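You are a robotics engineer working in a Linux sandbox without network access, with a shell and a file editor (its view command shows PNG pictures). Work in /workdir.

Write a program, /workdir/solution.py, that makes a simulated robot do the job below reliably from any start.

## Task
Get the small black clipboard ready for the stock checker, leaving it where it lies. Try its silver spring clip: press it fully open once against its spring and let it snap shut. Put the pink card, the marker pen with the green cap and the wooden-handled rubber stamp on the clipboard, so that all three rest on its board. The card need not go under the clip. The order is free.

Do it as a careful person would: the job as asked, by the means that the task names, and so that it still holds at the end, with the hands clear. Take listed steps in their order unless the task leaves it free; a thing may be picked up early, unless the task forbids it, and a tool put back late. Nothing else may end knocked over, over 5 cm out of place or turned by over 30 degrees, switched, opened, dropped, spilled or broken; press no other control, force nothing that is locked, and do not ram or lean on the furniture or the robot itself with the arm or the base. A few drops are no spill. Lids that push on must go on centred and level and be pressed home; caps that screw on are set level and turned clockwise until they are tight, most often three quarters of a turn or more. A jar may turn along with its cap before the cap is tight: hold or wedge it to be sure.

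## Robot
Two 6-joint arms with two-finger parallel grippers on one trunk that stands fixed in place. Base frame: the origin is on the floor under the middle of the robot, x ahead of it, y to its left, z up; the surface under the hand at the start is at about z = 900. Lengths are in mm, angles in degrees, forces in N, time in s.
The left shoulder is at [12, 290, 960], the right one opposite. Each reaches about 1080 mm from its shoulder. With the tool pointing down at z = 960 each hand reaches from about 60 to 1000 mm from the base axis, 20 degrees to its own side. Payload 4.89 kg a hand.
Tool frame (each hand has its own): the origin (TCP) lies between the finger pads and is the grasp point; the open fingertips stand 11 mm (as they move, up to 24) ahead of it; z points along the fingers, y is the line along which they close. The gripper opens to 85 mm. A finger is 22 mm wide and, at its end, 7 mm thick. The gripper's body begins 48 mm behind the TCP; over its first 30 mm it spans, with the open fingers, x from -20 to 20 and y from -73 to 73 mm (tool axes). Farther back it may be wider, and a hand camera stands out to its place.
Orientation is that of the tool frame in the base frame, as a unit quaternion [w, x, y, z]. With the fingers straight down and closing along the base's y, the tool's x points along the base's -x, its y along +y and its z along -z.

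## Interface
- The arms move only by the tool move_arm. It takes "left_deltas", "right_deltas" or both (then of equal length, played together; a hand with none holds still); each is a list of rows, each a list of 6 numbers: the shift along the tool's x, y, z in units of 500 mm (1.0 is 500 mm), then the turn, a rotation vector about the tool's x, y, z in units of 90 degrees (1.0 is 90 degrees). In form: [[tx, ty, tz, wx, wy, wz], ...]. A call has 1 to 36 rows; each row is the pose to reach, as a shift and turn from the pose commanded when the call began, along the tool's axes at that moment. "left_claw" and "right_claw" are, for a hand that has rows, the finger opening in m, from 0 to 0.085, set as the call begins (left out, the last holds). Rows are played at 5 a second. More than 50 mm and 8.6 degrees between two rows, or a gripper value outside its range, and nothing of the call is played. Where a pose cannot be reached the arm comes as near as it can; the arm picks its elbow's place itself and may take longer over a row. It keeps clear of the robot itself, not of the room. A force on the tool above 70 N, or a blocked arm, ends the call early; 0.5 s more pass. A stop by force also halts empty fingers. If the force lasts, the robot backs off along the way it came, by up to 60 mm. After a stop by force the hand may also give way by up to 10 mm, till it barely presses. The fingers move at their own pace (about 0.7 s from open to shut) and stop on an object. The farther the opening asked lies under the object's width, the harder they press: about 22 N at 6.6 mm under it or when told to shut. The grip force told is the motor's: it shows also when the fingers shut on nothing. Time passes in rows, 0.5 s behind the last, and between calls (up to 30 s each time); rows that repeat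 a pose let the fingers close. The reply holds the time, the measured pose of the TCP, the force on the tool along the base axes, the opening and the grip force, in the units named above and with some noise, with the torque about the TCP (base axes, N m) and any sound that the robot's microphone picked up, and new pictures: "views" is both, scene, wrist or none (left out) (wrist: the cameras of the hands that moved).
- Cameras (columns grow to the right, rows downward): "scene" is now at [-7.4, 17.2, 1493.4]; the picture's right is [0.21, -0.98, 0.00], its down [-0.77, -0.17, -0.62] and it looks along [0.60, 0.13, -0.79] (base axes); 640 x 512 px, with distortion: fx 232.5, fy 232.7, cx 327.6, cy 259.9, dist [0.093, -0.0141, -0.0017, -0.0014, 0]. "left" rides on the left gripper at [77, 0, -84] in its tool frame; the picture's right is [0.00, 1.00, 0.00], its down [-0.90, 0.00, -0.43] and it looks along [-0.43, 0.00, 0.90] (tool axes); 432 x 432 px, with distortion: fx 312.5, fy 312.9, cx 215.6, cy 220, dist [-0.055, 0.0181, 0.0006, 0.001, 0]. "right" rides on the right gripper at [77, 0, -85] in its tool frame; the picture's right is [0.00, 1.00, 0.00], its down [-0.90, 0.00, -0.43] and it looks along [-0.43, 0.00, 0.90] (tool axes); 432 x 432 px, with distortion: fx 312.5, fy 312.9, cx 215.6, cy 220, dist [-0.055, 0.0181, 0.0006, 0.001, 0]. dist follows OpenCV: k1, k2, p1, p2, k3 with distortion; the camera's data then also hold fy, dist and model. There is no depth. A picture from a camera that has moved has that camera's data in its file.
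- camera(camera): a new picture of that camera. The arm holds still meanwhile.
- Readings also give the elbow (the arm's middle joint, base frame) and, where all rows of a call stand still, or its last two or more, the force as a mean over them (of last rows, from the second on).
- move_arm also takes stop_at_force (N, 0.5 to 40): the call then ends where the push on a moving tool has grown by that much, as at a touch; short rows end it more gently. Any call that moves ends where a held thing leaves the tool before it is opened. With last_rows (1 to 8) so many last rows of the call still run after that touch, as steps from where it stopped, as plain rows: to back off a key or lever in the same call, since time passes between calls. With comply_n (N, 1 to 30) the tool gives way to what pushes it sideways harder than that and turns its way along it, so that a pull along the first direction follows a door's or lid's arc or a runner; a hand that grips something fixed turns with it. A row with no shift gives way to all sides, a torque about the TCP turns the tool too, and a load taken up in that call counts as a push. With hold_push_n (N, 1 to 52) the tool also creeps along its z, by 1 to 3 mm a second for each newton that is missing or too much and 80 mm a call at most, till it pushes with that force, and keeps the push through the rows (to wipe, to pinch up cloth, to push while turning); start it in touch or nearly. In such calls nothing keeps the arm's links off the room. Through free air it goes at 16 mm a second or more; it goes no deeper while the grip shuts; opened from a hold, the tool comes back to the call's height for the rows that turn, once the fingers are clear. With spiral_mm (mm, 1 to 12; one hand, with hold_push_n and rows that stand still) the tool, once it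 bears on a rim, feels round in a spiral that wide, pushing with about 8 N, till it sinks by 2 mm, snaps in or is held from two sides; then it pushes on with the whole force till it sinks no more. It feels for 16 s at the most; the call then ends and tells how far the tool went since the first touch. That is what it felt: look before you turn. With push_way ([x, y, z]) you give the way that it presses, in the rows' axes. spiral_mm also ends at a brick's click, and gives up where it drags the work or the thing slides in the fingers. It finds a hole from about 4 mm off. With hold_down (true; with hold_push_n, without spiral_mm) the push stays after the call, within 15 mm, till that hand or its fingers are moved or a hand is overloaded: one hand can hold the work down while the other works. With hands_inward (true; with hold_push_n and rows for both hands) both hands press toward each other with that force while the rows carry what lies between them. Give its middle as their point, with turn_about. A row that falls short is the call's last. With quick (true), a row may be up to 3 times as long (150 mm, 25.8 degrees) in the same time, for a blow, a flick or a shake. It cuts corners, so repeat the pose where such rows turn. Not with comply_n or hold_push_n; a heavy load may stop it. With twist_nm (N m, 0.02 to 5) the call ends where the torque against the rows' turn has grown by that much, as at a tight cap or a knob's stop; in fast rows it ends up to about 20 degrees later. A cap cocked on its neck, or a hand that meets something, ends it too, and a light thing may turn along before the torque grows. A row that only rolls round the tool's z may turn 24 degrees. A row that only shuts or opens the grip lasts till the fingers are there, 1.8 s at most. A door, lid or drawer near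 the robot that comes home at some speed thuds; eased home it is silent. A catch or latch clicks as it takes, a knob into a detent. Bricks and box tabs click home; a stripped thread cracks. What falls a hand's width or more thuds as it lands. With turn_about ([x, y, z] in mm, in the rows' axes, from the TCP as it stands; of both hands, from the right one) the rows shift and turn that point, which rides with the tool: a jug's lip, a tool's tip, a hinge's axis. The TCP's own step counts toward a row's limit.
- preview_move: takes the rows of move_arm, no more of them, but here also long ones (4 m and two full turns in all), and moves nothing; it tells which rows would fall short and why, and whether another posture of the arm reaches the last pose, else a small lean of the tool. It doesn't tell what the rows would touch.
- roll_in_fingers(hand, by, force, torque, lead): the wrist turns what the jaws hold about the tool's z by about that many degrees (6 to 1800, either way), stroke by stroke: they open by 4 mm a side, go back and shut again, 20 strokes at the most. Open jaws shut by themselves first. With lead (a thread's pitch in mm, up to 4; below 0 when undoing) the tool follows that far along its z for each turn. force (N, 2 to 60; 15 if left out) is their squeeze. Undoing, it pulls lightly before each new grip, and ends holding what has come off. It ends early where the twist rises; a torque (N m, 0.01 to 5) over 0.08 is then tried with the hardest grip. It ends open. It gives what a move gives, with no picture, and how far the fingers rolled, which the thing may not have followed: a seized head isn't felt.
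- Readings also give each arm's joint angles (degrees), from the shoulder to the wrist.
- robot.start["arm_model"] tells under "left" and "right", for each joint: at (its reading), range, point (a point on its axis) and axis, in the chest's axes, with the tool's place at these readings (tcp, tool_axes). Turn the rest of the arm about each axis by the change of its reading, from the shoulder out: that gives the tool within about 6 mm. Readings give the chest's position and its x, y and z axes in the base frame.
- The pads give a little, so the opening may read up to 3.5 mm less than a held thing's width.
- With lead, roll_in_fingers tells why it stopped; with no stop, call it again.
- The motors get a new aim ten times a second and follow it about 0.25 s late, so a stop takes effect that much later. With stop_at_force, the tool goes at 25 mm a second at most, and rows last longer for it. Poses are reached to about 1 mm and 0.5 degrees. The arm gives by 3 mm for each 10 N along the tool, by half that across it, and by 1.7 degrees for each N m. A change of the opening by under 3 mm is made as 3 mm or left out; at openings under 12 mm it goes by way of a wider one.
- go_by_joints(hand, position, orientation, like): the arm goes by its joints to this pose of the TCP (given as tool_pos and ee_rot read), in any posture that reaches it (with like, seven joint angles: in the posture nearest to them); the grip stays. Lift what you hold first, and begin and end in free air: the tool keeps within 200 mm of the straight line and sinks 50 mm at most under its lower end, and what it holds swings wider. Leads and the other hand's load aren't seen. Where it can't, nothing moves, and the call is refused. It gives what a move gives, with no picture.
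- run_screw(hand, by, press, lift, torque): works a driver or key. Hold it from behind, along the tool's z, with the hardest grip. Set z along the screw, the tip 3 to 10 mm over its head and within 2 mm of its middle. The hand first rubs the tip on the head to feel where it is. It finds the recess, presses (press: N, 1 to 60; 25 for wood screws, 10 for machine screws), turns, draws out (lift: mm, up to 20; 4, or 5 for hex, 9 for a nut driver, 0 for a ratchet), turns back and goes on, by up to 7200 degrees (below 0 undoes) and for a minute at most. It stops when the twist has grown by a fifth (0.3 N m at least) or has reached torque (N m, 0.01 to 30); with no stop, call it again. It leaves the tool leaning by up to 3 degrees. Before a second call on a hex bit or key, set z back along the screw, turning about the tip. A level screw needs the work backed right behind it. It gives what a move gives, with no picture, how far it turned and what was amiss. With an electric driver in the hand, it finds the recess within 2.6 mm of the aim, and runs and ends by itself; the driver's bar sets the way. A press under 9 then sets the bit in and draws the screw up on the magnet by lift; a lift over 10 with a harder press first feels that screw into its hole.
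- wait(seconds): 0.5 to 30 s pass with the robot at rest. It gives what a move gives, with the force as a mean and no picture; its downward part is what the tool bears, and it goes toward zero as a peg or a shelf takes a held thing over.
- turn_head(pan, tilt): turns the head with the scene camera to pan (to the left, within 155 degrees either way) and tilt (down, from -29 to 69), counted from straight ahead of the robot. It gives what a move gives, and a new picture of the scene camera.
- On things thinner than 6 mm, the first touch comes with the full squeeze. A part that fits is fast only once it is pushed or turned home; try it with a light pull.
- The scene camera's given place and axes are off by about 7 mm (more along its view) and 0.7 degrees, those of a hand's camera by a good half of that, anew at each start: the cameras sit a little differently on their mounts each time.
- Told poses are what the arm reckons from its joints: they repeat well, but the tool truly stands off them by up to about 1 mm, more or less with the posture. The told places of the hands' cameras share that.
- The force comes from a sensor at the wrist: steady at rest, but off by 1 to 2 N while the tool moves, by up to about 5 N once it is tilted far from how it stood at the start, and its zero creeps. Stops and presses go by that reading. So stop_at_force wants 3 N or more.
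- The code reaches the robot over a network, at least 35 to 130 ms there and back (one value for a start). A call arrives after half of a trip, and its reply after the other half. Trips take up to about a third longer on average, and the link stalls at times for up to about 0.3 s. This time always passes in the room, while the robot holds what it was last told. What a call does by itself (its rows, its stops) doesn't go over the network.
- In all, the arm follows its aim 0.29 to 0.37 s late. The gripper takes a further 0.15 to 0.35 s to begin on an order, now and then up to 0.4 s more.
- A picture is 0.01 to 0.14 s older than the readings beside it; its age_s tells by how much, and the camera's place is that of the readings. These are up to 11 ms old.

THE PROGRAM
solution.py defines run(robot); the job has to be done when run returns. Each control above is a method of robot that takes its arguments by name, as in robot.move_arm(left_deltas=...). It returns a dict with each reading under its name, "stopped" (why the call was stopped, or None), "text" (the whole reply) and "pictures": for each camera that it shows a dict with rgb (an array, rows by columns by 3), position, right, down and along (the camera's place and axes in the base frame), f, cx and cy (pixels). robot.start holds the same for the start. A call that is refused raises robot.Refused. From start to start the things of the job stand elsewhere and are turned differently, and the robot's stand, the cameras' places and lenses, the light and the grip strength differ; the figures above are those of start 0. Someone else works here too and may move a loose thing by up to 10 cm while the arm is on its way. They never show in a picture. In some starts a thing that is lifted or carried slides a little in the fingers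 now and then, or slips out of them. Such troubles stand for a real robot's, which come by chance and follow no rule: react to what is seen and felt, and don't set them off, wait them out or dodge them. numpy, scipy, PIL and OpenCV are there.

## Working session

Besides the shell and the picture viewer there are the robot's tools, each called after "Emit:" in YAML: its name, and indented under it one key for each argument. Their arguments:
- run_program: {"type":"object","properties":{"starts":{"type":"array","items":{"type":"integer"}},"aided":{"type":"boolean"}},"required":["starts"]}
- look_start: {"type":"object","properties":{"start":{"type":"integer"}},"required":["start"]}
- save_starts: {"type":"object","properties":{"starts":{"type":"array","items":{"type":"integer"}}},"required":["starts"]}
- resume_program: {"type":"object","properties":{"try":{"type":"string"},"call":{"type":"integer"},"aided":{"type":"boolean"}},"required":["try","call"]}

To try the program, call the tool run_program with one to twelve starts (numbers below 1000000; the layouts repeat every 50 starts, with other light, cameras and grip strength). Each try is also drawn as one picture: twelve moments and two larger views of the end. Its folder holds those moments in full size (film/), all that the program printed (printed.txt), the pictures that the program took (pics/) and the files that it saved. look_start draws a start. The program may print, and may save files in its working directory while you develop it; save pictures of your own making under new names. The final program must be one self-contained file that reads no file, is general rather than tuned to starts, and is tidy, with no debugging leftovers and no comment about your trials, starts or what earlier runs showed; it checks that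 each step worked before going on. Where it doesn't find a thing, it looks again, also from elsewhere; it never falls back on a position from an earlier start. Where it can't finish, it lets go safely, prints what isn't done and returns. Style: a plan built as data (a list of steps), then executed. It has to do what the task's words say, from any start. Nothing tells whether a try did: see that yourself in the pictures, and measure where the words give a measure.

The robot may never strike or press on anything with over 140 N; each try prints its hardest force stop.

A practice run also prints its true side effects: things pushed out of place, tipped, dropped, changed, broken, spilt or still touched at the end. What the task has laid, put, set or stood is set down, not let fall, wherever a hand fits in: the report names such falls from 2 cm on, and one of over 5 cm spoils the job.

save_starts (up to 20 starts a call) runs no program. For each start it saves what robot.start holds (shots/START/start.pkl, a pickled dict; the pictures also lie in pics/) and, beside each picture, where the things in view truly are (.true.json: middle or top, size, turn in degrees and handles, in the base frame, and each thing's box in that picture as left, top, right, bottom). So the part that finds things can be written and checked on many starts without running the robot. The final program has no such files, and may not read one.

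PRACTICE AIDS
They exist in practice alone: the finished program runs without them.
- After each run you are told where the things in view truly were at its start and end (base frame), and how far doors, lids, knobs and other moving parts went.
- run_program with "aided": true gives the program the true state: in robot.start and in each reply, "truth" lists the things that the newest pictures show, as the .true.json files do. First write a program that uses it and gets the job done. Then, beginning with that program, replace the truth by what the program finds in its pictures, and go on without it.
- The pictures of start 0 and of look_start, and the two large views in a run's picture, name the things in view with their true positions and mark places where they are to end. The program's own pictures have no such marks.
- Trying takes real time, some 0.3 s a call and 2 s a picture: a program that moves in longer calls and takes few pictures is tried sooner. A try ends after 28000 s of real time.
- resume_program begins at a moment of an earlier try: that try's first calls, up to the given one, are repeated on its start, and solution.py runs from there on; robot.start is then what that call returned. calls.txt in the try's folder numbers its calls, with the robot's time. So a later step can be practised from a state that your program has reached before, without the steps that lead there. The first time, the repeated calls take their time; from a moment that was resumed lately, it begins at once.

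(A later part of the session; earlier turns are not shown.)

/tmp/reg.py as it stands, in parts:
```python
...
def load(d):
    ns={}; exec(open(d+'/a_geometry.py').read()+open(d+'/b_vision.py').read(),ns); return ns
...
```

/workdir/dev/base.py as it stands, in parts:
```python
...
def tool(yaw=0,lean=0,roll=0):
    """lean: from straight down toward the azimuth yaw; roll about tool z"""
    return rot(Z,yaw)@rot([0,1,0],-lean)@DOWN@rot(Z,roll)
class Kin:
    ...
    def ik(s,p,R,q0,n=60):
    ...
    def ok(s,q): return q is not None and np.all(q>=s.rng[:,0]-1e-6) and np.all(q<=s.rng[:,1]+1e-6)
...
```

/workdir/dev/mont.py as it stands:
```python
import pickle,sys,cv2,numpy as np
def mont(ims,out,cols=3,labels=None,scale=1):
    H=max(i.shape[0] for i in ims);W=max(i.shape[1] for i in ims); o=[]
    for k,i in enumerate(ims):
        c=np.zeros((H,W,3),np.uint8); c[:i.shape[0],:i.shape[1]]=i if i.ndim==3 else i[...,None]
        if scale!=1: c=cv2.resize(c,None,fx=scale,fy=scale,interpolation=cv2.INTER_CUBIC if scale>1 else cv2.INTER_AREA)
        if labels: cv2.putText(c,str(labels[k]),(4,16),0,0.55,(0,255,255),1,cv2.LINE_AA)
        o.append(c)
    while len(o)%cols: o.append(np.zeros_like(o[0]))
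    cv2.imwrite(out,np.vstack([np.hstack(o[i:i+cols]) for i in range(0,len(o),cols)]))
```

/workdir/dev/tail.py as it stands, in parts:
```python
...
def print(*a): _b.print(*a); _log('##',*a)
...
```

```bash
cd /workdir && ls runs/036_start68; cat runs/036_start68/printed.txt; cat runs/036_start68/log.txt | tail -120; cat dev/tail.py dev/build.sh dev/drop3.py
```

```text
calls.txt
film
film.png
log.txt
pics
printed.txt
solution.py
bring the stamp over: TEST dropped L 0.35
bring the stamp over: the left arm fell short
bring the stamp over: the stamp is nowhere to be seen
bring the stamp over: the stamp is nowhere to be seen
bring the stamp over: the stamp is nowhere to be seen
bring the stamp over: the stamp is nowhere to be seen
put the stamp on the board: the stamp is nowhere to be seen
put the stamp on the board: the stamp is nowhere to be seen
put the stamp on the board: the stamp is nowhere to be seen
put the stamp on the board: the stamp is nowhere to be seen
put the stamp on the board: the stamp is nowhere to be seen
put the stamp on the board: the stamp is nowhere to be seen
check the board: the stamp is nowhere to be seen
check the board: the stamp is nowhere to be seen
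check the board: the stamp is nowhere to be seen
Not done: the stamp is not on the board
   ! 176 332.0 ['heard: thud'] 
     176 grip 42 [452.8 285.7 991.5] 42.0 0.0
   189 measure stamp None [0.42, 0.41] 
   195 measure stamp None [0.44, 0.37] 
   201 measure stamp None [0.48, -0.13] 
   229 measure stamp None [0.48, -0.13] 
   282 measure stamp None [0.46, 0.12] 
   286 measure stamp None [0.43, 0.36] 
## bring the stamp over: the stamp is nowhere to be seen
   373 measure stamp None [0.56, 0.36] 
## bring the stamp over: the stamp is nowhere to be seen
   419 measure stamp None [0.48, 0.09] 
   423 measure stamp None [0.44, 0.14] 
   431 measure stamp None [0.48, 0.07] 
   435 measure stamp None [0.42, 0.14] 
   453 measure stamp None [0.46, -0.13] 
   508 measure fallen stamp None [0.4, 0.33] 
   516 measure stamp None [0.44, 0.12] 
## bring the stamp over: the stamp is nowhere to be seen
   548 measure stamp None [0.43, 0.36] 
   552 measure stamp None [0.45, 0.15] 
   613 measure stamp None [0.55, 0.36] 
## bring the stamp over: the stamp is nowhere to be seen
640 896.9 put the marker on the board
   645 measure marker (579.4,322.7,900.0,91.0) [0.84, 0.81] err(-0.6,3.0,0.0,1.0)
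   clutter 0 0.0
   clutter 20 0.0
   clutter -20 0.0
   clutter 52 0.0
   clutter -52 0.0
   free [493.5 -95.8 900. ] [493.5 -95.8 900. ]
   lane aside 0
   650 confirm marker d [0.5 1.5] 0.2 0.84 0.86 err(-0.1,4.6,0.0,1.2)
   652 confirm marker d [-0.5 -0.5] -0.5 0.79 0.83 err(-0.6,4.0,0.0,0.8)
     653 grip 0 [580.8 324.5 927.1] 16.8 26.1
     657 grip 29 [492.9 -96.1 927.5] 28.5 0.1
   664 measure marker (490.5,-94.6,900.0,-50.2) [0.89, 0.91] err(1.1,-2.2,0.0,-0.1)
   clutter 47 0.01
   668 measure clipboard (732.9,-175.1,900.0,-12.2) [0.97, 0.98] err(-0.1,-0.1,0.0,-0.2)
   671 confirm marker d [0.1 1.1] 0.0 0.93 0.94 err(1.2,-1.1,0.0,-0.1)
   673 confirm marker d [-0.  -0.4] 0.0 0.93 0.94 err(1.2,-1.5,0.0,-0.1)
     674 grip 0 [ 521.1 -129.8  927.4] 16.8 26.2
     678 grip 29 [ 759.4 -147.6  939.8] 28.5 0.0
   684 measure marker (712.9,-138.0,912.0,-12.2) [0.91, 0.76] err(1.1,-0.4,0.0,-0.7)
684 996.3 put the stamp on the board
   705 measure stamp None [0.46, 0.22] 
   716 measure stamp None [0.41, 0.08] 
   720 measure stamp None [0.46, 0.35] 
   724 measure stamp None [0.43, 0.16] 
   743 measure stamp None [0.49, -0.11] 
   765 measure stamp None [0.46, 0.09] 
   786 measure stamp None [0.51, 0.31] 
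   790 measure stamp None [0.51, 0.27] 
   812 measure stamp None [0.44, 0.11] 
## put the stamp on the board: the stamp is nowhere to be seen
   907 measure stamp None [0.48, 0.19] 
   911 measure stamp None [0.48, 0.31] 
## put the stamp on the board: the stamp is nowhere to be seen
   957 measure stamp None [0.42, 0.39] 
   961 measure stamp None [0.41, 0.2] 
   969 measure stamp None [0.46, 0.22] 
   984 measure stamp None [0.4, 0.1] 
   988 measure stamp None [0.45, 0.34] 
   992 measure stamp None [0.44, 0.14] 
   1015 measure stamp None [0.46, -0.13] 
   1048 measure stamp None [0.5, 0.32] 
   1052 measure stamp None [0.5, 0.25] 
   1076 measure stamp None [0.44, 0.12] 
   1080 measure stamp None [0.47, 0.35] 
## put the stamp on the board: the stamp is nowhere to be seen
   1130 measure fallen stamp None [0.42, 0.22] 
   1184 measure stamp None [0.46, 0.19] 
   1188 measure stamp None [0.46, 0.27] 
## put the stamp on the board: the stamp is nowhere to be seen
   1236 measure stamp None [0.46, 0.2] 
   1264 measure stamp None [0.48, -0.12] 
   1317 measure stamp None [0.44, 0.14] 
## put the stamp on the board: the stamp is nowhere to be seen
   1349 measure stamp None [0.42, 0.15] 
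   1353 measure stamp None [0.52, 0.08] 
   1357 measure stamp None [0.42, 0.15] 
   1404 measure stamp None [0.5, 0.24] 
   1408 measure stamp None [0.48, 0.31] 
   1420 measure stamp None [0.46, 0.2] 
   1424 measure stamp None [0.46, 0.31] 
## put the stamp on the board: the stamp is nowhere to be seen
1455 1934.0 check the board
   1459 measure clipboard (733.0,-175.2,900.0,-12.2) [0.97, 0.98] err(0.0,-0.2,0.0,-0.2)
   1459 measure card (674.6,-181.3,912.0,-11.2) [0.95, 0.96] err(0.6,-0.3,0.0,0.8)
   1459 measure marker (713.0,-137.6,912.0,-12.0) [0.91, 0.79] err(1.2,-0.0,0.0,-0.5)
   1459 measure stamp None [0.0, 0.0] 
   1482 measure stamp None [0.46, 0.16] 
   1492 measure stamp None [0.48, -0.14] 
   1510 measure stamp None [0.48, -0.14] 
   1532 measure stamp None [0.47, 0.08] 
   1565 measure stamp None [0.46, 0.14] 
## check the board: the stamp is nowhere to be seen
   1582 measure clipboard (733.0,-175.0,900.0,-11.8) [0.97, 0.98] err(-0.0,0.0,0.0,0.2)
   1582 measure card (674.4,-181.2,912.0,-11.5) [0.95, 0.91] err(0.4,-0.2,0.0,0.5)
   1582 measure marker (713.0,-137.6,912.0,-12.0) [0.89, 0.71] err(1.2,-0.0,0.0,-0.5)
   1582 measure stamp None [0.0, 0.0] 
   1658 measure stamp None [0.47, 0.18] 
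   1662 measure stamp None [0.49, 0.3] 
## check the board: the stamp is nowhere to be seen
   1697 measure clipboard (733.0,-175.3,900.0,-12.0) [0.97, 0.98] err(0.0,-0.3,0.0,0.0)
   1697 measure card (674.6,-181.3,912.0,-11.5) [0.94, 0.97] err(0.6,-0.3,0.0,0.5)
   1697 measure marker (713.3,-137.6,912.0,-12.0) [0.9, 0.82] err(1.4,-0.1,0.0,-0.5)
   1697 measure stamp None [0.0, 0.0] 
   1712 measure stamp None [0.46, 0.22] 
   1731 measure stamp None [0.41, 0.1] 
   1735 measure stamp None [0.47, 0.4] 
   1739 measure stamp None [0.45, 0.18] 
   1754 measure stamp None [0.47, -0.14] 
   1776 measure stamp None [0.49, 0.09] 
   1793 measure stamp None [0.51, 0.33] 
   1797 measure stamp None [0.5, 0.24] 
   1819 measure stamp None [0.43, 0.13] 
## check the board: the stamp is nowhere to be seen
## Not done: the stamp is not on the board
end 1837 2407.2 cpu 159


# ======== development wrapper
import time as _t, traceback as _tb, pickle as _pk, builtins as _b
np.set_printoptions(precision=1, suppress=True, linewidth=200)
_LOG=open('log.txt','w')
def _log(*a): _b.print(*a,file=_LOG,flush=True)
def print(*a): _b.print(*a); _log('##',*a)
_TR={}
class _Spy:
    def __init__(s,r): s.r=r; s.start=r.start; s.Refused=r.Refused; s.n=0; s.clock=0; s.note(r.start)
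    def note(s,rep):
        for t in rep.get('truth') or []:
            if t['centre'][1]<600: _TR[t['name']]=t
        s.clock=rep.get('clock',s.clock)
    def __getattr__(s,name):
        def f(**k):
            rep=getattr(s.r,name)(**k); s.n+=1; s.note(rep)
            heard=[l for l in rep['text'].split('\n') if 'heard' in l]
            if heard or (rep.get('stopped') and 'as was asked' not in rep['stopped']): _log('   !',s.n,s.clock,heard,(rep.get('stopped') or '')[:110])
            return rep
        return f
def _true(th):
    n={'card':'index card','clipboard':'small clipboard','marker':'marker pen'}.get(th.name,'rubber stamp'); t=_TR.get(n)
    if th.name=='fallen stamp': return None
    if not t: return None
    c=np.array(t['centre'],float); z=t['foot_top_z'][0]
    if n=='marker pen':
        d=c-np.array(_TR['marker cap']['centre']); c=c-7.3*d/np.linalg.norm(d); return Spot(c[0],c[1],z,bearing(d))
    return Spot(c[0],c[1],z,t['yaw']+(90 if n=='small clipboard' else 0))
def _s(sp): return 'None' if sp is None else f'({sp.x:.1f},{sp.y:.1f},{sp.z:.1f},{sp.yaw:.1f})'
def _err(th,sp):
    t=_true(th)
    return '' if t is None or sp is None else f'err({sp.x-t.x:.1f},{sp.y-t.y:.1f},{sp.z-t.z:.1f},{wrap(sp.yaw-t.yaw,th.period):.1f})'
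_R=[None]
_measure=Job.measure
def _m(s,th,g):
    sp=_measure(s,th,g); _log('  ',_R[0].n,'measure',th.name,_s(sp),[round(v.likeness(th,sp or g),2) for v in s.views],_err(th,sp)); return sp
Job.measure=_m
_fit=fit
def fit(views,th,sp,free_height=False):
    r=_fit(views,th,sp,free_height); who=__import__('sys')._getframe(1).f_code.co_name
    if who in('confirm',): _log('  ',_R[0].n,who,th.name,'d',(r.middle-sp.middle)[:2],round(wrap(r.yaw-sp.yaw,th.period),1),round(views[0].likeness(th,r),2),round(views[0].likeness(th,r,np.mean),2),_err(th,r))
    return r
_ls=least_squares
def least_squares(f,x0,**k):
    r=_ls(f,x0,**k)
    if len(x0)==9: _log('   calib',np.round(r.x,2).tolist(),'n',len(r.fun),'max res',round(np.abs(r.fun[:-6]).max(),1))
    return r
_fe=front_edge
def front_edge(*a):
    r=_fe(*a); _log('   edge',_s(r)); return r
_fs=Job.free_spot
def _f(s,*a,**k):
    r=_fs(s,*a,**k); _log('   free',a[1],r); return r
Job.free_spot=_f
_press=Arm.press
def _p(s,d):
    _press(s,d); _log('     press',d,s.position,s.read('wrist_force'))
Arm.press=_p
_grip=Arm.grip
def _g(s,d):
    _grip(s,d); _log('    ',_R[0].n,'grip',round(d),s.position,s.gap,s.read('grasp_force'))
Arm.grip=_g
_wl=way_to_lane
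def way_to_lane(job,arm,st):
    r=_wl(job,arm,st); _log('   lane aside',round(r-job.edge.local(st.middle)[1])); return r
_cl=Hold.clutter
def _c(s,v,sp):
    r=_cl(s,v,sp); _log('   clutter',round(s.point[0]),round(r,2)); return r
Hold.clutter=_c
_perform=perform
def perform(job,step):
    _log(_R[0].n,_R[0].clock,step.name); return _perform(job,step)
_run=run
def run(robot):
    _R[0]=_Spy(robot)
    try: _run(_R[0])
    except Exception: _log(_tb.format_exc()); raise
    _log('end',_R[0].n,_R[0].clock,'cpu',round(_t.process_time()))
cd /workdir; cat src/a_geometry.py src/b_vision.py src/c_arm.py src/d_job.py > solution.py; [ "$1" = final ] || cat dev/tail.py >> solution.py; python3 -m py_compile solution.py; rm -rf __pycache__


# ======== recovery test: the stamp is let go on the move
_CASES=%s
_left=[]
_carry=carry
def carry(job,arm,thing,hold,route,clearance):
    phase='R' if job.on_board(route[-1]) else 'L'
    if thing is STAMP and clearance>=30 and _left and _left[0][0]==phase:
        share=_left.pop(0)[1]; h=max(BENCH+clearance,route[0].z+14)
        arm.move(hold.pose(replace(route[0],z=h)),pace=8)
        rows=arm.rows([hold.pose(replace(s,z=h)) for s in route[1:]],22,5)
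        way=np.cumsum([np.linalg.norm(b[0]-a[0]) for a,b in zip(rows,rows[1:])]); k=int(np.searchsorted(way,share*way[-1]))+1
        try:
            arm.move(*rows[:k],pace=23,spin=5.5); arm.holding=False; arm.play(rows[k:k+3],38)
        finally: job.seen[thing]=Spot(*at_height(arm.position,route[-1].z),route[-1].yaw)
        raise Trouble(f'TEST dropped {phase} {share}')
    return _carry(job,arm,thing,hold,route,clearance)
_run2=run
def run(robot):
    c=[t for t in robot.start['truth'] if t['name']=='rubber stamp'][0]['centre']
    _left[:]=_CASES[int(c[0]),int(c[1])]; _run2(robot)
```

```bash
cd /workdir && grep -n "TEST" -B14 -A30 runs/036_start68/log.txt | cut -c1-200; sed -n 150,180p runs/036_start68/calls.txt | cut -c1-220
```

```text
26-   84 confirm card d [-0.5 -0.1] 0.2 1.0 1.0 err(0.0,0.1,0.0,0.8)
27-     press 7 [ 505.2 -135.3  923. ] [-0.9, 0.1, 12.6]
28-   ! 89 163.8 [] stopped in row 4 (right hand): the held thing left the tool; the commanded pose is now the measured one
29-   95 measure card (419.9,-143.8,900.0,4.2) [0.99, 0.98] err(-0.1,0.2,0.0,0.2)
30-     100 grip 0 [ 356.4 -148.2  901.9] 2.5 20.1
31-     104 grip 18 [ 621.3 -169.5  961.9] 18.0 0.0
32-   112 measure card (675.3,-181.6,912.0,-11.8) [0.97, 0.95] err(1.3,-0.6,0.0,0.2)
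33-112 218.6 bring the stamp over
34-   118 measure stamp (689.5,299.6,900.0,17.0) [0.85, 0.84] err(-0.5,1.6,0.0,2.0)
35-   free [ 494.9 -250.8  900. ] [ 494.9 -250.8  900. ]
36-   lane aside -100
37-   125 confirm stamp d [ 0.2 -0.5] -0.2 0.87 0.87 err(-0.3,1.1,0.0,1.8)
38-   127 confirm stamp d [-1.   0.8] 0.2 0.81 0.81 err(-1.3,1.9,0.0,2.0)
39-     128 grip 0 [689.8 299.1 964.3] 30.0 25.6
40:## bring the stamp over: TEST dropped L 0.35
41-   137 measure stamp None [0.51, 0.28] 
42-   141 measure stamp None [0.41, 0.3] 
43-   145 measure stamp None [0.52, 0.31] 
44-   149 measure fallen stamp (512.3,130.7,900.0,-51.2) [0.58, 0.6] 
45-   free [421.6 129.9 900. ] [461.6 281.9 900. ]
46-   154 confirm fallen stamp d [-0.6 -0.2] 1.5 0.59 0.59 
47-   156 confirm fallen stamp d [0. 0.] -1.0 0.56 0.56 
48-     157 grip 0 [526.5 113.  931.6] 31.2 26.2
49-     161 grip 43 [483.6 274.7 931.5] 43.5 0.1
50-   166 confirm fallen stamp d [0.  0.8] -1.0 0.77 0.77 
51-   168 confirm fallen stamp d [-0.2  0.1] 0.0 0.75 0.75 
52-     169 grip 0 [490.  271.9 929.3] 30.5 25.6
53-## bring the stamp over: the left arm fell short
54-   ! 176 332.0 ['heard: thud'] 
55-     176 grip 42 [452.8 285.7 991.5] 42.0 0.0
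56-   189 measure stamp None [0.42, 0.41] 
57-   195 measure stamp None [0.44, 0.37] 
58-   201 measure stamp None [0.48, -0.13] 
59-   229 measure stamp None [0.48, -0.13] 
60-   282 measure stamp None [0.46, 0.12] 
61-   286 measure stamp None [0.43, 0.36] 
62-## bring the stamp over: the stamp is nowhere to be seen
63-   373 measure stamp None [0.56, 0.36] 
64-## bring the stamp over: the stamp is nowhere to be seen
65-   419 measure stamp None [0.48, 0.09] 
66-   423 measure stamp None [0.44, 0.14] 
67-   431 measure stamp None [0.48, 0.07] 
68-   435 measure stamp None [0.42, 0.14] 
69-   453 measure stamp None [0.46, -0.13] 
70-   508 measure fallen stamp None [0.4, 0.33] 
150 279.4 s move_arm
151 279.6 s camera
152 281.6 s move_arm
153 285.4 s move_arm
154 285.5 s camera
155 289.3 s move_arm
156 289.4 s camera
157 291.7 s move_arm
158 293.5 s move_arm
159 297.0 s move_arm
160 301.1 s move_arm
161 303.4 s move_arm
162 305.5 s move_arm
163 307.4 s move_arm
164 309.4 s move_arm
165 313.7 s move_arm
166 313.8 s camera
167 317.4 s move_arm
168 317.5 s camera
169 320.1 s move_arm
170 321.8 s move_arm
171 325.1 s move_arm
172 326.3 s move_arm
173 327.4 s move_arm
174 328.5 s wait
175 329.6 s move_arm
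176 332.0 s move_arm
177 333.6 s move_arm
178 336.3 s move_arm
179 336.4 s camera
180 338.3 s move_arm
```

```bash
cd /workdir && grep -n "TEST" -B3 -A40 runs/036_start22/log.txt | cut -c1-200 | head -90; cat dev/bycall.py
```

```text
39-   143 confirm stamp d [-0.7  0.3] -0.8 0.84 0.84 err(-0.7,0.4,0.0,-0.8)
40-   145 confirm stamp d [-0.2  0.2] 2.0 0.79 0.79 err(-0.9,0.5,0.0,1.2)
41-     146 grip 0 [698.6 453.9 964.1] 30.7 19.9
42:## bring the stamp over: TEST dropped L 0.25
43-   155 measure stamp None [0.46, 0.3] 
44-   159 measure stamp None [0.46, 0.37] 
45-   163 measure stamp None [0.45, 0.3] 
46-   167 measure fallen stamp (466.0,370.6,900.0,-137.8) [0.84, 0.84] 
47-   free [416.  369.7 900. ] [468.  273.7 900. ]
48-   172 confirm fallen stamp d [-1.4  0.1] -0.2 0.78 0.78 
49-   174 confirm fallen stamp d [-0.2 -0.2] -0.2 0.72 0.72 
50-     175 grip 0 [447.3 355.  931.9] 30.7 20.6
51-     179 grip 43 [489.7 265.9 931.9] 43.2 0.1
52-   184 confirm fallen stamp d [-0.9  1.1] -1.5 0.73 0.73 
53-   186 confirm fallen stamp d [-0.2  0.1] -0.2 0.69 0.69 
54-     187 grip 0 [495.  263.3 929.2] 31.2 20.1
55-## bring the stamp over: the left arm fell short
56-     194 grip 43 [457.7 278.2 992.4] 42.9 0.0
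57-   199 measure stamp (468.9,265.9,900.0,65.2) [0.93, 0.89] err(-1.1,0.9,0.0,0.2)
58-   free [ 497.7 -302.4  900. ] [ 497.7 -302.4  900. ]
59-   lane aside 0
60-   204 confirm stamp d [ 0.2 -0.1] -0.8 0.93 0.93 err(-0.9,0.8,0.0,-0.5)
61-   206 confirm stamp d [-0.7  0.6] 0.2 0.9 0.9 err(-1.6,1.4,0.0,-0.2)
62-     207 grip 0 [469.2 266.2 964. ] 30.7 19.9
63-     211 grip 43 [ 497.6 -301.7  964.2] 43.2 0.0
64-   218 measure stamp (499.5,-302.9,900.0,27.2) [0.89, 0.7] err(1.5,0.1,0.0,0.2)
65-218 441.9 put the marker on the board
66-   223 measure marker (579.0,271.8,900.0,90.5) [0.86, 0.84] err(-1.0,2.1,0.0,0.5)
67-   clutter 0 0.0
68-   clutter 20 0.0
69-   clutter -20 0.0
70-   clutter 52 0.01
71-   clutter -52 0.01
72-   free [ 495.  -147.4  900. ] [ 495.  -147.4  900. ]
73-   lane aside 0
74-   228 confirm marker d [0.4 1.3] -0.2 0.83 0.86 err(-0.6,3.3,0.0,0.2)
75-   230 confirm marker d [-0.5  1. ] 0.0 0.7 0.78 err(-1.1,4.3,0.0,0.2)
76-     231 grip 0 [578.9 272.7 927.3] 17.3 19.8
77-     235 grip 29 [ 494.7 -147.3  927.1] 28.5 0.1
78-   242 measure marker (494.4,-146.6,900.0,-52.2) [0.87, 0.88] err(1.0,-1.3,0.0,-0.6)
79-   clutter 47 0.01
80-   246 measure clipboard (733.6,-225.6,900.0,-12.0) [0.98, 0.99] err(0.6,-0.6,0.0,0.0)
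81-   249 confirm marker d [0.2 0.2] 0.0 0.92 0.94 err(1.2,-1.2,0.0,-0.6)
82-   251 confirm marker d [-0.4  0. ] 0.0 0.92 0.92 err(0.8,-1.1,0.0,-0.6)
--
89-   273 confirm stamp d [ 0.7 -0.2] -1.0 0.87 0.87 err(2.2,-0.0,0.0,0.0)
90-   275 confirm stamp d [-0.9  0.1] 1.2 0.75 0.75 err(1.4,0.0,0.0,1.2)
91-     276 grip 0 [ 500.  -302.5  963.9] 31.2 19.3
92:## put the stamp on the board: TEST dropped R 0.52
93-   285 measure stamp (646.8,-225.9,912.0,78.8) [0.95, 0.8] err(1.8,0.1,-2.0,-0.2)
94-   289 measure clipboard (733.8,-225.8,900.0,-11.8) [0.9, 0.86] err(0.8,-0.8,0.0,0.2)
95-   292 confirm stamp d [-0.6  2.2] 0.8 0.92 0.92 err(1.2,2.3,-2.0,0.5)
96-   294 confirm stamp d [-0.4  1.3] 0.0 0.74 0.74 err(0.8,3.6,-2.0,0.5)
97-     295 grip 0 [ 646.5 -223.4  976.4] 31.2 19.6
98-     299 grip 43 [ 758.2 -249.3  974.2] 43.5 0.1
99-   305 measure stamp (758.4,-251.9,912.0,77.2) [0.87, 0.84] err(1.4,0.1,0.0,0.2)
100-305 613.9 check the board
101-   309 measure clipboard (733.4,-226.0,900.0,-12.0) [0.95, 0.87] err(0.4,-1.0,0.0,0.0)
102-   309 measure card (674.8,-231.7,912.0,-11.8) [0.91, 0.94] err(0.8,0.3,0.0,1.2)
103-   309 measure marker (713.8,-189.0,912.0,-11.5) [0.85, 0.71] err(2.0,-0.5,0.0,0.0)
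104-   309 measure stamp (758.7,-253.0,912.0,77.8) [0.9, 0.83] err(1.7,-1.0,0.0,0.8)
105-## The clipboard is ready.
106-end 310 622.5 cpu 13
import sys,glob,os; sys.path.insert(0,'/workdir/dev')
from mont import *
sc=float(sys.argv[1]); ims=[]; names=[]
for spec in sys.argv[2:]:
    r,a,b=spec.split(':'); d='/workdir/runs/'+r
    calls=[int(l.split()[0]) for l in open(d+'/calls.txt') if l.split()[-1] in('camera','turn_head') or ' turn_head' in l]
    fs=sorted(glob.glob(d+'/pics/*.png'),key=lambda f:int(os.path.basename(f).split('_')[0]))[3:]
    for c,f in zip(calls,fs):
        if int(a)<=c<=int(b) and 'scene' not in f: ims.append(cv2.imread(f)); names.append(f'{r[9:]}:{c}({os.path.basename(f)[:5]})')
mont(ims,'/workdir/view/a.png',int(1300/(432*sc)),names,sc)
```

```bash
cd /workdir && cat dev/base.py | head -40; ls shots | head -50; python3 - <<'E'
import pickle
s=pickle.load(open('shots/0/start.pkl','rb'))
import pprint; pprint.pprint(s['arm_model']['left'])
E
```

```text
import numpy as np, cv2, pickle
from scipy.spatial.transform import Rotation as Rot, Slerp
np.set_printoptions(precision=1, suppress=True, linewidth=160)
def unit(v):
    v=np.asarray(v,float); return v/np.linalg.norm(v)
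def rot(axis,deg): return Rot.from_rotvec(unit(axis)*np.radians(deg)).as_matrix()
Z=np.array([0,0,1.])
DOWN=np.diag([-1.,1,-1])
def quat2R(q): return Rot.from_quat([q[1],q[2],q[3],q[0]]).as_matrix()
def R2quat(R):
    q=Rot.from_matrix(R).as_quat(); return [float(q[3]),float(q[0]),float(q[1]),float(q[2])]
def tool(yaw=0,lean=0,roll=0):
    """lean: from straight down toward the azimuth yaw; roll about tool z"""
    return rot(Z,yaw)@rot([0,1,0],-lean)@DOWN@rot(Z,roll)
class Kin:
    def __init__(s,m,chest=(0,0,960)):
        s.at=np.array(m['at']); s.rng=np.array(m['range']); s.pt=np.array(m['point'])+chest; s.ax=np.array(m['axis'])
        s.tcp=np.array(m['tcp'])+chest; s.R=Rot.from_matrix(np.array(m['tool_axes']).T).as_matrix()
        s.J=[0,1,3,4,5,6]
    def fk(s,q,full=False):
        R=np.eye(3); t=np.zeros(3); P=[];A=[]
        for i in s.J:
            P.append(R@s.pt[i]+t); A.append(R@s.ax[i])
            r=rot(s.ax[i],q[i]-s.at[i]); t=t+R@(s.pt[i]-r@s.pt[i]); R=R@r
        if full: return R@s.tcp+t,R@s.R,np.array(P),np.array(A)
        return R@s.tcp+t,R@s.R
    def ik(s,p,R,q0,n=60):
        q=np.array(q0,float)
        for _ in range(n):
            p1,R1,P,A=s.fk(q,True)
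            e=np.r_[p-p1,Rot.from_matrix(R@R1.T).as_rotvec()*200]
            if np.linalg.norm(e)<0.2: return q
            J=np.vstack([np.cross(A,p1-P).T,A.T*200])
            d=np.degrees(J.T@np.linalg.solve(J@J.T+25*np.eye(6),e))
            q[s.J]+=d*min(1,15/np.abs(d).max())
        return None
    def ok(s,q): return q is not None and np.all(q>=s.rng[:,0]-1e-6) and np.all(q<=s.rng[:,1]+1e-6)
class Bot:
    def __init__(s,robot):
        s.r=robot; s.last=robot.start
0
1
10
11
12
13
14
15
16
17
18
19
2
20
21
22
23
24
25
26
27
28
29
3
4
5
50
51
52
53
54
55
56
57
58
59
6
60
61
62
63
64
65
66
67
68
69
7
8
9
{'at': [20.21, -2.07, 0.0, 82.16, 80.11, 89.99, 20.2],
 'axis': [[0.0, 0.0, -1.0],
          [0.3455, 0.9384, 0.0],
          [0.0, 0.0, 0.0],
          [0.3455, 0.9384, 0.0],
          [-0.3455, -0.9384, 0.0],
          [0.9384, -0.3455, 0.0002],
          [-0.0002, 0.0002, 1.0]],
 'point': [[60.0, 420.0, 0.0],
           [12.3, 290.5, 0.0],
           [12.3, 290.5, 0.0],
           [43.2, 418.7, 424.7],
           [405.6, 285.3, 492.2],
           [361.7, 166.1, 492.2],
           [455.6, 131.6, 392.2]],
 'range': [[-170.0, 170.0],
           [-95.0, 112.0],
           [0.0, 0.0],
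           [2.0, 164.0],
           [-66.0, 273.0],
           [-170.0, 170.0],
           [-175.0, 175.0]],
 'slides': [False, False, False, False, False, False, False],
 'tcp': [455.6, 131.5, 250.2],
 'tool_axes': [[-1.0, 0.0003, -0.0002],
               [0.0003, 1.0, -0.0002],
               [0.0002, -0.0002, -1.0]]}
```

```bash
cd /workdir && for r in 029 03{0,1,2,3,4,5,6}; do grep -H "fell short" runs/${r}_*/printed.txt; done; grep -H "fell short" runs/*/printed.txt | wc -l;  grep -H "fell short" runs/*/printed.txt | head -30; grep -h -A12 "measure fallen stamp (" runs/03[3-6]*/log.txt | grep -E "free|grip" | cut -c1-100 | head -80
```

```text
runs/031_start5/printed.txt:    raise Trouble(f"the {self.side} arm fell short")
runs/031_start5/printed.txt:<run_path>.Trouble: the right arm fell short
runs/035_start9/printed.txt:case: the right arm fell short
runs/035_start9/printed.txt:case: the left arm fell short
runs/036_start22/printed.txt:bring the stamp over: the left arm fell short
runs/036_start68/printed.txt:bring the stamp over: the left arm fell short
8
runs/011_start0/printed.txt:    raise Trouble(f"the {self.side} arm fell short")
runs/011_start0/printed.txt:<run_path>.Trouble: the right arm fell short
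runs/031_start5/printed.txt:    raise Trouble(f"the {self.side} arm fell short")
runs/031_start5/printed.txt:<run_path>.Trouble: the right arm fell short
runs/035_start9/printed.txt:case: the right arm fell short
runs/035_start9/printed.txt:case: the left arm fell short
runs/036_start22/printed.txt:bring the stamp over: the left arm fell short
runs/036_start68/printed.txt:bring the stamp over: the left arm fell short
     96 grip 0 [ 574.1 -124.1  927.9] 31.3 22.6
     100 grip 43 [ 628.4 -187.   928.2] 43.5 0.0
   free [ 593.3 -189.6  900. ] [597.3 -97.6 900. ]
   free [ 593.3 -189.7  900. ] [613.3 -97.7 900. ]
     151 grip 0 [ 633.8 -184.7  930.8] 31.3 22.7
     156 grip 43 [601.3 -99.6 971.2] 43.5 0.0
     93 grip 0 [ 529.6 -220.1  928.3] 31.2 27.2
     97 grip 43 [ 614.3 -294.2  928.2] 43.5 0.1
   free [ 545.5 -295.6  900. ] [ 517.5 -215.6  900. ]
   free [ 545.5 -295.4  900. ] [ 517.5 -211.4  900. ]
   free [ 545.5 -295.7  900. ] [ 517.5 -215.7  900. ]
   free [ 545.5 -295.4  900. ] [ 517.5 -215.4  900. ]
   free [ 545.5 -295.4  900. ] [ 517.5 -215.4  900. ]
   free [ 545.5 -295.5  900. ] [ 517.5 -211.5  900. ]
   free [ 545.5 -295.4  900. ] [ 517.5 -215.4  900. ]
   free [ 545.5 -295.6  900. ] [ 517.5 -215.6  900. ]
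   free [ 545.5 -295.2  900. ] [ 517.5 -211.2  900. ]
     853 grip 0 [ 618.6 -294.3  931.2] 30.7 27.9
     858 grip 43 [ 506.3 -209.8  974. ] 43.2 0.0
     872 grip 0 [ 508.6 -213.7  969.5] 30.7 27.7
     875 grip 45 [ 538.  -221.7  926.2] 45.1 0.1
     887 grip 0 [ 529.1 -221.5  928. ] 31.2 27.9
     891 grip 43 [ 531.7 -336.9  958.5] 43.2 0.1
   free [ 544.8 -334.7  900. ] [ 524.8 -438.7  900. ]
   free [ 543.2 -428.1  900. ] [ 515.2 -528.1  900. ]
   free [ 543.2 -427.9  900. ] [ 515.2 -527.9  900. ]
   free [ 543.2 -428.1  900. ] [ 515.2 -528.1  900. ]
     1100 grip 0 [ 547.5 -456.   930.1] 30.7 28.0
     1105 grip 43 [ 506.7 -519.5  972.8] 42.9 0.1
     109 grip 0 [ 472.3 -127.7  928.7] 31.3 40.3
     113 grip 43 [ 698.6 -168.2  938.7] 43.2 0.0
   free [ 491.1 -165.   900. ] [ 491.1 -165.   900. ]
     136 grip 0 [ 705.6 -170.2  940.7] 30.5 40.0
     141 grip 42 [ 479.6 -165.3  970.9] 42.9 0.1
     155 grip 0 [ 482.9 -164.8  968.7] 30.5 39.5
     158 grip 45 [ 482.1 -127.   928.8] 44.8 0.1
     170 grip 0 [ 475.2 -126.2  928.7] 31.3 40.1
     174 grip 43 [ 569.6 -182.6  926.6] 43.2 0.0
   free [ 491.1 -160.8  900. ] [ 487.1 -160.8  900. ]
   free [588.9 318.2 900. ] [580.9 426.2 900. ]
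     87 grip 0 [603.  288.5 929.4] 30.5 22.6
     92 grip 42 [570.9 431.6 967.3] 42.4 0.1
   free [ 593.9 -249.6  900. ] [ 593.9 -249.6  900. ]
     106 grip 0 [583.8 424.6 964.2] 30.8 22.6
     110 grip 43 [ 593.6 -250.   963.6] 43.5 0.1
   free [ 593. -151.  900.] [ 649. -163.  900.]
     198 grip 0 [ 573.  -150.7  929. ] 30.5 22.7
     203 grip 42 [ 637.2 -162.9  973.7] 42.4 0.0
     217 grip 0 [ 642.5 -162.3  968.9] 30.5 23.1
     220 grip 45 [ 584.2 -124.6  926.8] 45.1 0.0
     232 grip 0 [ 576.3 -122.5  927.9] 31.3 22.8
     236 grip 43 [ 666.7 -157.7  930.1] 43.5 0.1
   free [ 593. -153.  900.] [ 565. -225.  900.]
     261 grip 0 [ 674.5 -159.2  929.8] 30.5 23.3
     266 grip 42 [ 553.6 -223.4  968.3] 42.4 0.1
     280 grip 0 [ 553.2 -222.2  969.5] 30.5 22.2
     283 grip 45 [ 584.  -124.5  928.3] 45.1 0.1
     295 grip 0 [ 573.7 -123.4  927.5] 31.3 23.2
     299 grip 43 [ 670.5 -198.   928. ] 43.5 0.0
   free [ 593.3 -179.3  900. ] [ 565.3 -211.3  900. ]
   free [ 593.3 -179.4  900. ] [ 565.3 -207.4  900. ]
   free [ 593.3 -179.   900. ] [ 565.3 -211.   900. ]
   free [ 593.3 -179.5  900. ] [ 565.3 -207.5  900. ]
   free [ 593.3 -179.   900. ] [ 565.3 -211.   900. ]
     94 grip 0 [ 526.  -128.6  928. ] 31.2 20.5
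     98 grip 43 [ 658.1 -166.8  928. ] 43.6 0.0
   free [ 545.4 -163.6  900. ] [ 525.4 -163.6  900. ]
     123 grip 0 [ 665.8 -167.2  928.8] 30.4 20.7
     128 grip 42 [ 513.8 -163.7  968.8] 42.4 0.0
     142 grip 0 [ 516.6 -163.1  969.6] 30.4 20.3
     145 grip 45 [ 535.4 -129.5  926.9] 45.2 0.1
     157 grip 0 [ 526.3 -127.9  927.9] 31.2 20.2
     161 grip 43 [ 627.3 -137.6  928.1] 43.6 0.2
   free [ 545.3 -159.1  900. ] [ 513.3 -151.1  900. ]
     178 grip 0 [ 630.6 -130.4  929. ] 30.4 20.7
     183 grip 42 [ 508.3 -160.7  969. ] 42.4 0.1
     199 grip 0 [ 515.2 -148.2  963.9] 31.2 21.2
   free [ 546.2 -193.5  900. ] [ 602.2 -177.5  900. ]
     249 grip 0 [ 524.1 -195.6  929. ] 30.4 20.9
     254 grip 42 [ 590.3 -177.7  968.8] 42.4 0.0
```

```bash
cd /workdir && python3 - <<'E'
import pickle,sys
sys.path.insert(0,'dev')
from base import *
s=pickle.load(open('shots/0/start.pkl','rb'))
for side,sg in (('left',1),('right',-1)):
  K=Kin(s['arm_model'][side]); base=K.pt[0]
  print(side,K.rng[K.J].tolist())
  for x in (450,480,520,560,600):
    for y in (0,140,280,420,560):
      for z in (965,992):
        p=np.array([x,sg*y,z],float); yaw=np.degrees(np.arctan2(p[1]-base[1],p[0]-base[0]))
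        q=K.at.copy()
        for lean in (0,20,40,58):
            q=K.ik(p,tool(yaw,lean),q,200) if q is not None else None
        if z==992: print(x,y,z,None if q is None else q[K.J],K.ok(q))
E
```

```text
left [[-170.0, 170.0], [-95.0, 112.0], [2.0, 164.0], [-66.0, 273.0], [-170.0, 170.0], [-175.0, 175.0]]
450 0 992 [ 25.8  12.1 137.6 205.8  72.  -11.7] True
450 140 992 [  6.5  -0.3 152.3 206.4  65.6 -16.5] True
450 280 992 [-20.1 -16.9 162.6 196.6  57.1 -23.9] True
450 420 992 [-46.5 -30.1 166.  183.7  52.  -29.2] False
450 560 992 [-59.6 -16.9 162.6 196.6  57.1 -23.9] True
480 0 992 [ 24.8  14.3 134.3 205.   73.  -11. ] True
480 140 992 [  7.1   3.5 148.4 207.   67.7 -14.8] True
480 280 992 [-15.9  -8.  158.2 203.1  61.4 -19.9] True
480 420 992 [-38.6 -14.7 161.7 198.4  58.  -22.9] True
480 560 992 [-52.8  -8.  158.2 203.1  61.4 -19.9] True
520 0 992 [ 23.7  17.4 129.6 203.6  74.2 -10.2] True
520 140 992 [  7.6   8.  143.1 206.8  70.1 -13.1] True
520 280 992 [-12.2  -0.2 152.2 206.4  65.6 -16.4] True
520 420 992 [-31.7  -4.1 155.5 205.1  63.5 -18.1] True
520 560 992 [-46.   -0.2 152.2 206.4  65.6 -16.4] True
560 0 992 [ 22.6  20.4 124.7 201.9  75.3  -9.4] True
560 140 992 [  7.9  12.1 137.6 205.8  72.  -11.7] True
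560 280 992 [ -9.6   5.5 146.1 207.   68.8 -14. ] True
560 420 992 [-27.    2.8 149.2 206.9  67.3 -15.1] True
560 560 992 [-40.9   5.5 146.1 207.   68.8 -14. ] True
600 0 992 [ 21.6  23.5 119.6 200.   76.3  -8.8] True
600 140 992 [  8.   15.9 132.  204.3  73.6 -10.6] True
600 280 992 [ -7.8  10.3 140.  206.3  71.2 -12.3] True
600 420 992 [-23.6   8.2 142.8 206.7  70.2 -13. ] True
600 560 992 [-36.9  10.3 140.  206.3  71.2 -12.3] True
right [[-170.0, 170.0], [-95.0, 112.0], [2.0, 164.0], [-66.0, 273.0], [-170.0, 170.0], [-175.0, 175.0]]
450 0 992 [ 25.8  12.1 137.6 205.8  72.  -11.7] True
450 140 992 [  6.5  -0.3 152.3 206.4  65.6 -16.5] True
450 280 992 [-20.1 -16.8 162.6 196.6  57.1 -23.9] True
450 420 992 [-46.5 -30.  166.  183.7  52.  -29.2] False
450 560 992 [-59.6 -16.8 162.6 196.6  57.1 -23.9] True
480 0 992 [ 24.8  14.4 134.3 205.   73.  -11. ] True
480 140 992 [  7.1   3.5 148.4 207.   67.7 -14.8] True
480 280 992 [-15.9  -7.9 158.2 203.1  61.4 -19.9] True
480 420 992 [-38.6 -14.7 161.7 198.4  58.1 -22.9] True
480 560 992 [-52.8  -7.9 158.2 203.1  61.4 -19.9] True
520 0 992 [ 23.7  17.4 129.6 203.6  74.2 -10.2] True
520 140 992 [  7.6   8.  143.1 206.8  70.1 -13.1] True
520 280 992 [-12.2  -0.2 152.2 206.4  65.7 -16.4] True
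520 420 992 [-31.7  -4.  155.5 205.1  63.5 -18.1] True
520 560 992 [-46.   -0.2 152.2 206.4  65.7 -16.4] True
560 0 992 [ 22.6  20.4 124.7 201.9  75.3  -9.4] True
560 140 992 [  7.9  12.1 137.6 205.8  72.  -11.7] True
560 280 992 [ -9.6   5.5 146.1 207.   68.8 -14. ] True
560 420 992 [-27.    2.8 149.1 206.9  67.3 -15.1] True
560 560 992 [-40.9   5.5 146.1 207.   68.8 -14. ] True
600 0 992 [ 21.6  23.5 119.5 200.   76.3  -8.8] True
600 140 992 [  8.   15.9 132.  204.3  73.6 -10.6] True
600 280 992 [ -7.8  10.3 140.  206.3  71.2 -12.3] True
600 420 992 [-23.6   8.2 142.8 206.8  70.2 -13. ] True
600 560 992 [-36.9  10.3 140.  206.3  71.2 -12.3] True
```

```bash
cd /workdir && for s in 57 63 20; do echo == $s; grep -n "TEST dropped R" -B8 -A60 runs/036_start$s/log.txt | cut -c1-160; done
```

```text
== 57
84-     227 grip 28 [ 808.1 -149.1  938.3] 28.9 0.0
85-   233 measure marker (761.1,-141.4,912.0,-12.5) [0.84, 0.71] err(0.2,-1.0,3.0,0.0)
86-233 464.6 put the stamp on the board
87-   237 measure stamp (537.5,-252.1,900.0,76.2) [0.89, 0.86] err(-0.5,-2.1,0.0,0.2)
88-   241 measure clipboard (781.9,-177.2,900.0,-11.8) [0.97, 0.97] err(-1.1,-2.2,0.0,0.2)
89-   244 confirm stamp d [0.2 0.7] 0.5 0.92 0.92 err(-0.3,-1.4,0.0,0.8)
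90-   246 confirm stamp d [0.2 0.7] -0.2 0.89 0.89 err(-0.2,-0.7,0.0,0.5)
91-     247 grip 0 [ 538.1 -251.4  964.8] 31.2 32.8
92:## put the stamp on the board: TEST dropped R 0.45
93-   256 measure stamp (667.1,-172.4,900.0,78.8) [0.91, 0.84] err(-0.9,-1.4,0.0,0.8)
94-   free [ 540.9 -253.1  900. ] [ 540.9 -253.1  900. ]
95-   lane aside 15
96-   261 confirm stamp d [0.3 0.5] -0.5 0.93 0.93 err(-0.6,-1.0,0.0,0.2)
97-   263 confirm stamp d [ 0.2 -0. ] -0.2 0.87 0.87 err(-0.4,-1.0,0.0,0.0)
98-     264 grip 0 [ 667.6 -172.4  964.2] 31.2 33.0
99-   ! 266 523.7 [] stopped in row 13 (right hand): the held thing left the tool; the commanded pose is now the measured one
100-## put the stamp on the board: it slipped out of the fingers
101-   ! 268 525.9 [] stopped in row 3 (right hand): the held thing left the tool; the commanded pose is now the measured one
102-   273 measure stamp (532.8,-258.4,900.0,87.2) [0.9, 0.87] err(-0.2,-1.4,0.0,0.2)
103-   277 measure clipboard (784.5,-177.4,900.0,-11.5) [0.97, 0.97] err(-0.5,-2.4,0.0,0.5)
104-   280 confirm stamp d [0. 1.] -0.5 0.92 0.92 err(-0.2,-0.4,0.0,-0.2)
105-   282 confirm stamp d [-0.6  0. ] 1.0 0.9 0.9 err(-0.8,-0.4,0.0,0.8)
106-     283 grip 0 [ 532.7 -257.4  963.9] 31.2 32.9
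107-     287 grip 43 [ 808.1 -200.7  977.9] 43.2 0.0
108-   293 measure stamp (810.9,-202.1,912.0,76.2) [0.83, 0.78] err(-1.1,-1.1,0.0,-1.8)
109-293 571.6 check the board
110-   297 measure clipboard (784.1,-177.4,900.0,-11.8) [0.96, 0.97] err(-0.9,-2.4,0.0,0.2)
111-   297 measure card (744.9,-187.4,912.0,-11.2) [0.89, 0.87] err(-2.1,-0.4,1.0,0.8)
112-   297 measure marker (762.9,-141.4,912.0,-12.2) [0.75, 0.72] err(1.0,-1.0,3.0,0.5)
113-   297 measure stamp (812.0,-202.4,912.0,77.0) [0.81, 0.81] err(0.0,-1.4,0.0,-1.0)
114-## The clipboard is ready.
115-end 298 581.2 cpu 12
== 63
78-     225 grip 28 [ 809.6 -247.6  939. ] 28.9 0.0
79-   231 measure marker (762.8,-240.9,912.0,-12.5) [0.9, 0.83] err(1.0,-0.4,0.0,0.0)
80-231 444.0 put the stamp on the board
81-   235 measure stamp (536.9,-354.0,900.0,59.0) [0.8, 0.84] err(0.9,-1.0,0.0,0.0)
82-   239 measure clipboard (783.1,-275.8,900.0,-12.2) [0.97, 0.97] err(-0.9,-0.8,0.0,-0.2)
83-   242 confirm stamp d [0.9 0.9] 0.0 0.85 0.85 err(1.8,-0.1,0.0,0.0)
84-   244 confirm stamp d [-0.3  0.5] 1.0 0.74 0.74 err(1.5,0.4,0.0,1.0)
85-     245 grip 0 [ 538.6 -352.7  964.3] 31.2 41.6
86:## put the stamp on the board: TEST dropped R 0.6
87-   254 measure stamp (721.0,-282.0,912.0,82.8) [0.9, 0.82] err(1.0,-0.0,-2.0,-0.2)
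88-   258 measure clipboard (783.4,-276.0,900.0,-12.0) [0.83, 0.76] err(-0.6,-1.0,0.0,0.0)
89-   261 confirm stamp d [-1.2  1.2] 1.5 0.92 0.92 err(-0.2,1.2,-2.0,1.2)
90-   263 confirm stamp d [0.1 1.7] -0.8 0.76 0.76 err(-0.1,3.0,-2.0,0.5)
91-     264 grip 0 [ 719.8 -280.7  976. ] 31.2 41.5
92-     268 grip 43 [ 808.6 -299.5  975.5] 43.5 0.0
93-   274 measure stamp (812.8,-302.3,912.0,75.0) [0.77, 0.8] err(0.8,-0.3,0.0,-2.0)
94-## put the stamp on the board: the stamp is not in its place on the board
95-   279 measure stamp (812.3,-303.3,912.0,73.0) [0.82, 0.72] err(0.3,-1.3,0.0,-4.0)
96-   283 measure clipboard (783.1,-275.9,900.0,-12.2) [0.92, 0.94] err(-0.9,-0.9,0.0,-0.2)
97-   286 confirm stamp d [0.6 1.9] -0.5 0.78 0.78 err(0.9,0.6,0.0,-4.5)
98-   288 confirm stamp d [-0.2  2.2] 1.0 0.63 0.63 err(0.7,2.8,0.0,-3.5)
99-     289 grip 0 [ 813.  -301.5  976.5] 30.8 41.5
100-     293 grip 43 [ 808.1 -299.   977. ] 42.8 0.0
101-   299 measure stamp (807.6,-300.8,912.0,79.5) [0.81, 0.7] err(0.6,-0.8,0.0,-3.5)
102-299 557.9 check the board
103-   303 measure clipboard (783.1,-275.7,900.0,-12.2) [0.9, 0.92] err(-0.9,-0.7,0.0,-0.2)
104-   303 measure card (737.2,-284.4,912.0,-11.2) [0.88, 0.89] err(-2.8,-0.4,1.0,0.8)
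105-   303 measure marker (762.3,-240.8,912.0,-12.2) [0.87, 0.84] err(0.5,-0.3,0.0,0.3)
106-   303 measure stamp (807.8,-301.4,912.0,83.2) [0.81, 0.71] err(0.8,-1.4,0.0,0.2)
107-## The clipboard is ready.
108-end 304 566.9 cpu 12
== 20
67-     196 grip 28 [ 758.  -148.4  938.1] 28.8 0.0
68-   202 measure marker (710.8,-140.3,912.0,-12.5) [0.9, 0.83] err(-0.1,0.1,0.0,0.3)
69-202 421.1 put the stamp on the board
70-   206 measure stamp (494.0,-250.0,900.0,-4.8) [0.95, 0.86] err(-1.0,0.0,0.0,0.2)
71-   210 measure clipboard (731.7,-174.8,900.0,-12.2) [0.98, 0.98] err(-2.3,0.2,0.0,-0.2)
72-   213 confirm stamp d [1.5 0.2] 0.0 0.93 0.93 err(0.6,0.2,0.0,0.2)
73-   215 confirm stamp d [-0.7  0.1] 0.0 0.8 0.8 err(-0.2,0.3,0.0,0.2)
74-     216 grip 0 [ 496.  -249.9  964.1] 31.3 29.7
75:## put the stamp on the board: TEST dropped R 0.7
76-   225 measure stamp None [0.56, 0.28] 
77-   231 measure stamp None [0.52, 0.23] 
78-   235 measure fallen stamp (728.5,-195.3,912.0,-14.2) [0.7, 0.62] 
79-   free [ 424.4 -203.3  900. ] [ 464.4 -203.3  900. ]
80-   240 confirm fallen stamp d [-0.8 -0.1] 1.2 0.69 0.69 
81-   242 confirm fallen stamp d [-0.5  0.1] -0.2 0.63 0.63 
82-     243 grip 0 [ 750.5 -200.5  943.7] 31.3 29.3
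83-   ! 245 495.4 [] stopped in row 21 (right hand): the held thing left the tool; the commanded pose is now the measured one
84-## put the stamp on the board: it slipped out of the fingers
85-   251 measure stamp None [0.43, 0.29] 
86-   255 measure stamp None [0.54, 0.31] 
87-   259 measure stamp None [0.51, 0.38] 
88-   263 measure fallen stamp (488.1,-181.0,900.0,10.0) [0.75, 0.74] 
89-   free [ 423.9 -182.7  900. ] [459.9 -82.7 900. ]
90-   268 confirm fallen stamp d [0.2 0. ] 0.2 0.72 0.72 
91-   270 confirm fallen stamp d [0. 0.] -0.2 0.6 0.6 
92-     271 grip 0 [ 510.8 -177.   931.5] 32.5 30.0
93-   ! 272 534.3 [] stopped in row 5 (right hand): the held thing left the tool; the commanded pose is now the measured one
94-## put the stamp on the board: it slipped out of the fingers
95-   282 measure fallen stamp (487.9,-182.8,900.0,22.5) [0.72, 0.74] 
96-   free [ 423.9 -184.4  900. ] [459.9 -92.4 900. ]
97-   287 confirm fallen stamp d [0.4 0.3] -0.5 0.7 0.7 
98-   289 confirm fallen stamp d [-0.1  0.2] 0.0 0.65 0.65 
99-     290 grip 0 [ 509.9 -173.9  931.1] 31.9 29.4
100-     294 grip 44 [477.2 -77.5 931.1] 43.7 0.1
101-   299 confirm fallen stamp d [-2.7  1.1] 0.5 0.56 0.56 
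102-   301 confirm fallen stamp d [0. 0.] -0.2 0.54 0.54 
103-     302 grip 0 [481.2 -71.7 929.8] 30.4 29.8
104-     307 grip 43 [447.9 -98.8 970.6] 43.1 0.1
105-   313 measure stamp (469.2,-80.8,900.0,-57.2) [0.93, 0.9] err(-0.8,1.2,0.0,0.8)
106-   free [ 495.7 -252.3  900. ] [ 495.7 -252.3  900. ]
107-   lane aside 0
108-   319 confirm stamp d [ 0.9 -0.6] 0.0 0.91 0.91 err(0.0,0.5,0.0,0.8)
109-   321 confirm stamp d [-0.3  0.4] -0.2 0.88 0.88 err(-0.2,0.9,0.0,0.5)
110-     322 grip 0 [469.8 -81.2 964.5] 30.7 29.9
111-     326 grip 43 [ 496.4 -252.7  964.4] 43.1 0.0
112-   333 measure stamp (491.9,-253.6,900.0,-66.2) [0.94, 0.89] err(-1.1,0.4,0.0,-1.2)
113-   337 measure clipboard (731.4,-174.7,900.0,-12.0) [0.98, 0.97] err(-2.6,0.3,0.0,0.0)
114-   340 confirm stamp d [ 0.4 -0.9] 0.0 0.9 0.9 err(-0.7,-0.5,0.0,-1.2)
115-   342 confirm stamp d [-0.1  0.2] 1.5 0.84 0.84 err(-0.8,-0.3,0.0,0.2)
116-     343 grip 0 [ 492.3 -254.7  964.3] 31.3 29.8
117-     347 grip 43 [ 755.5 -198.4  976.3] 43.1 0.1
118-   353 measure stamp (755.1,-197.0,912.0,80.0) [0.85, 0.82] err(-0.9,1.0,0.0,0.0)
119-353 697.4 check the board
120-   357 measure clipboard (731.5,-175.0,900.0,-12.2) [0.91, 0.94] err(-2.5,0.0,0.0,-0.2)
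121-   357 measure card (639.5,-174.9,912.0,-11.0) [0.98, 0.99] err(0.5,0.1,0.0,0.0)
122-   357 measure marker (710.8,-140.3,912.0,-12.2) [0.89, 0.84] err(-0.1,0.1,0.0,0.5)
123-   357 measure stamp (756.0,-198.2,912.0,79.5) [0.85, 0.76] err(0.0,-0.2,0.0,-0.5)
124-## The clipboard is ready.
125-end 358 706.2 cpu 16
```

```bash
cd /workdir && python3 dev/bycall.py 1.0 036_start57:252:257 036_start57:290:297 && cp view/a.png view/b.png && python3 dev/bycall.py 1.0 036_start63:250:275 036_start63:299:304
```

```text
(no output)
```

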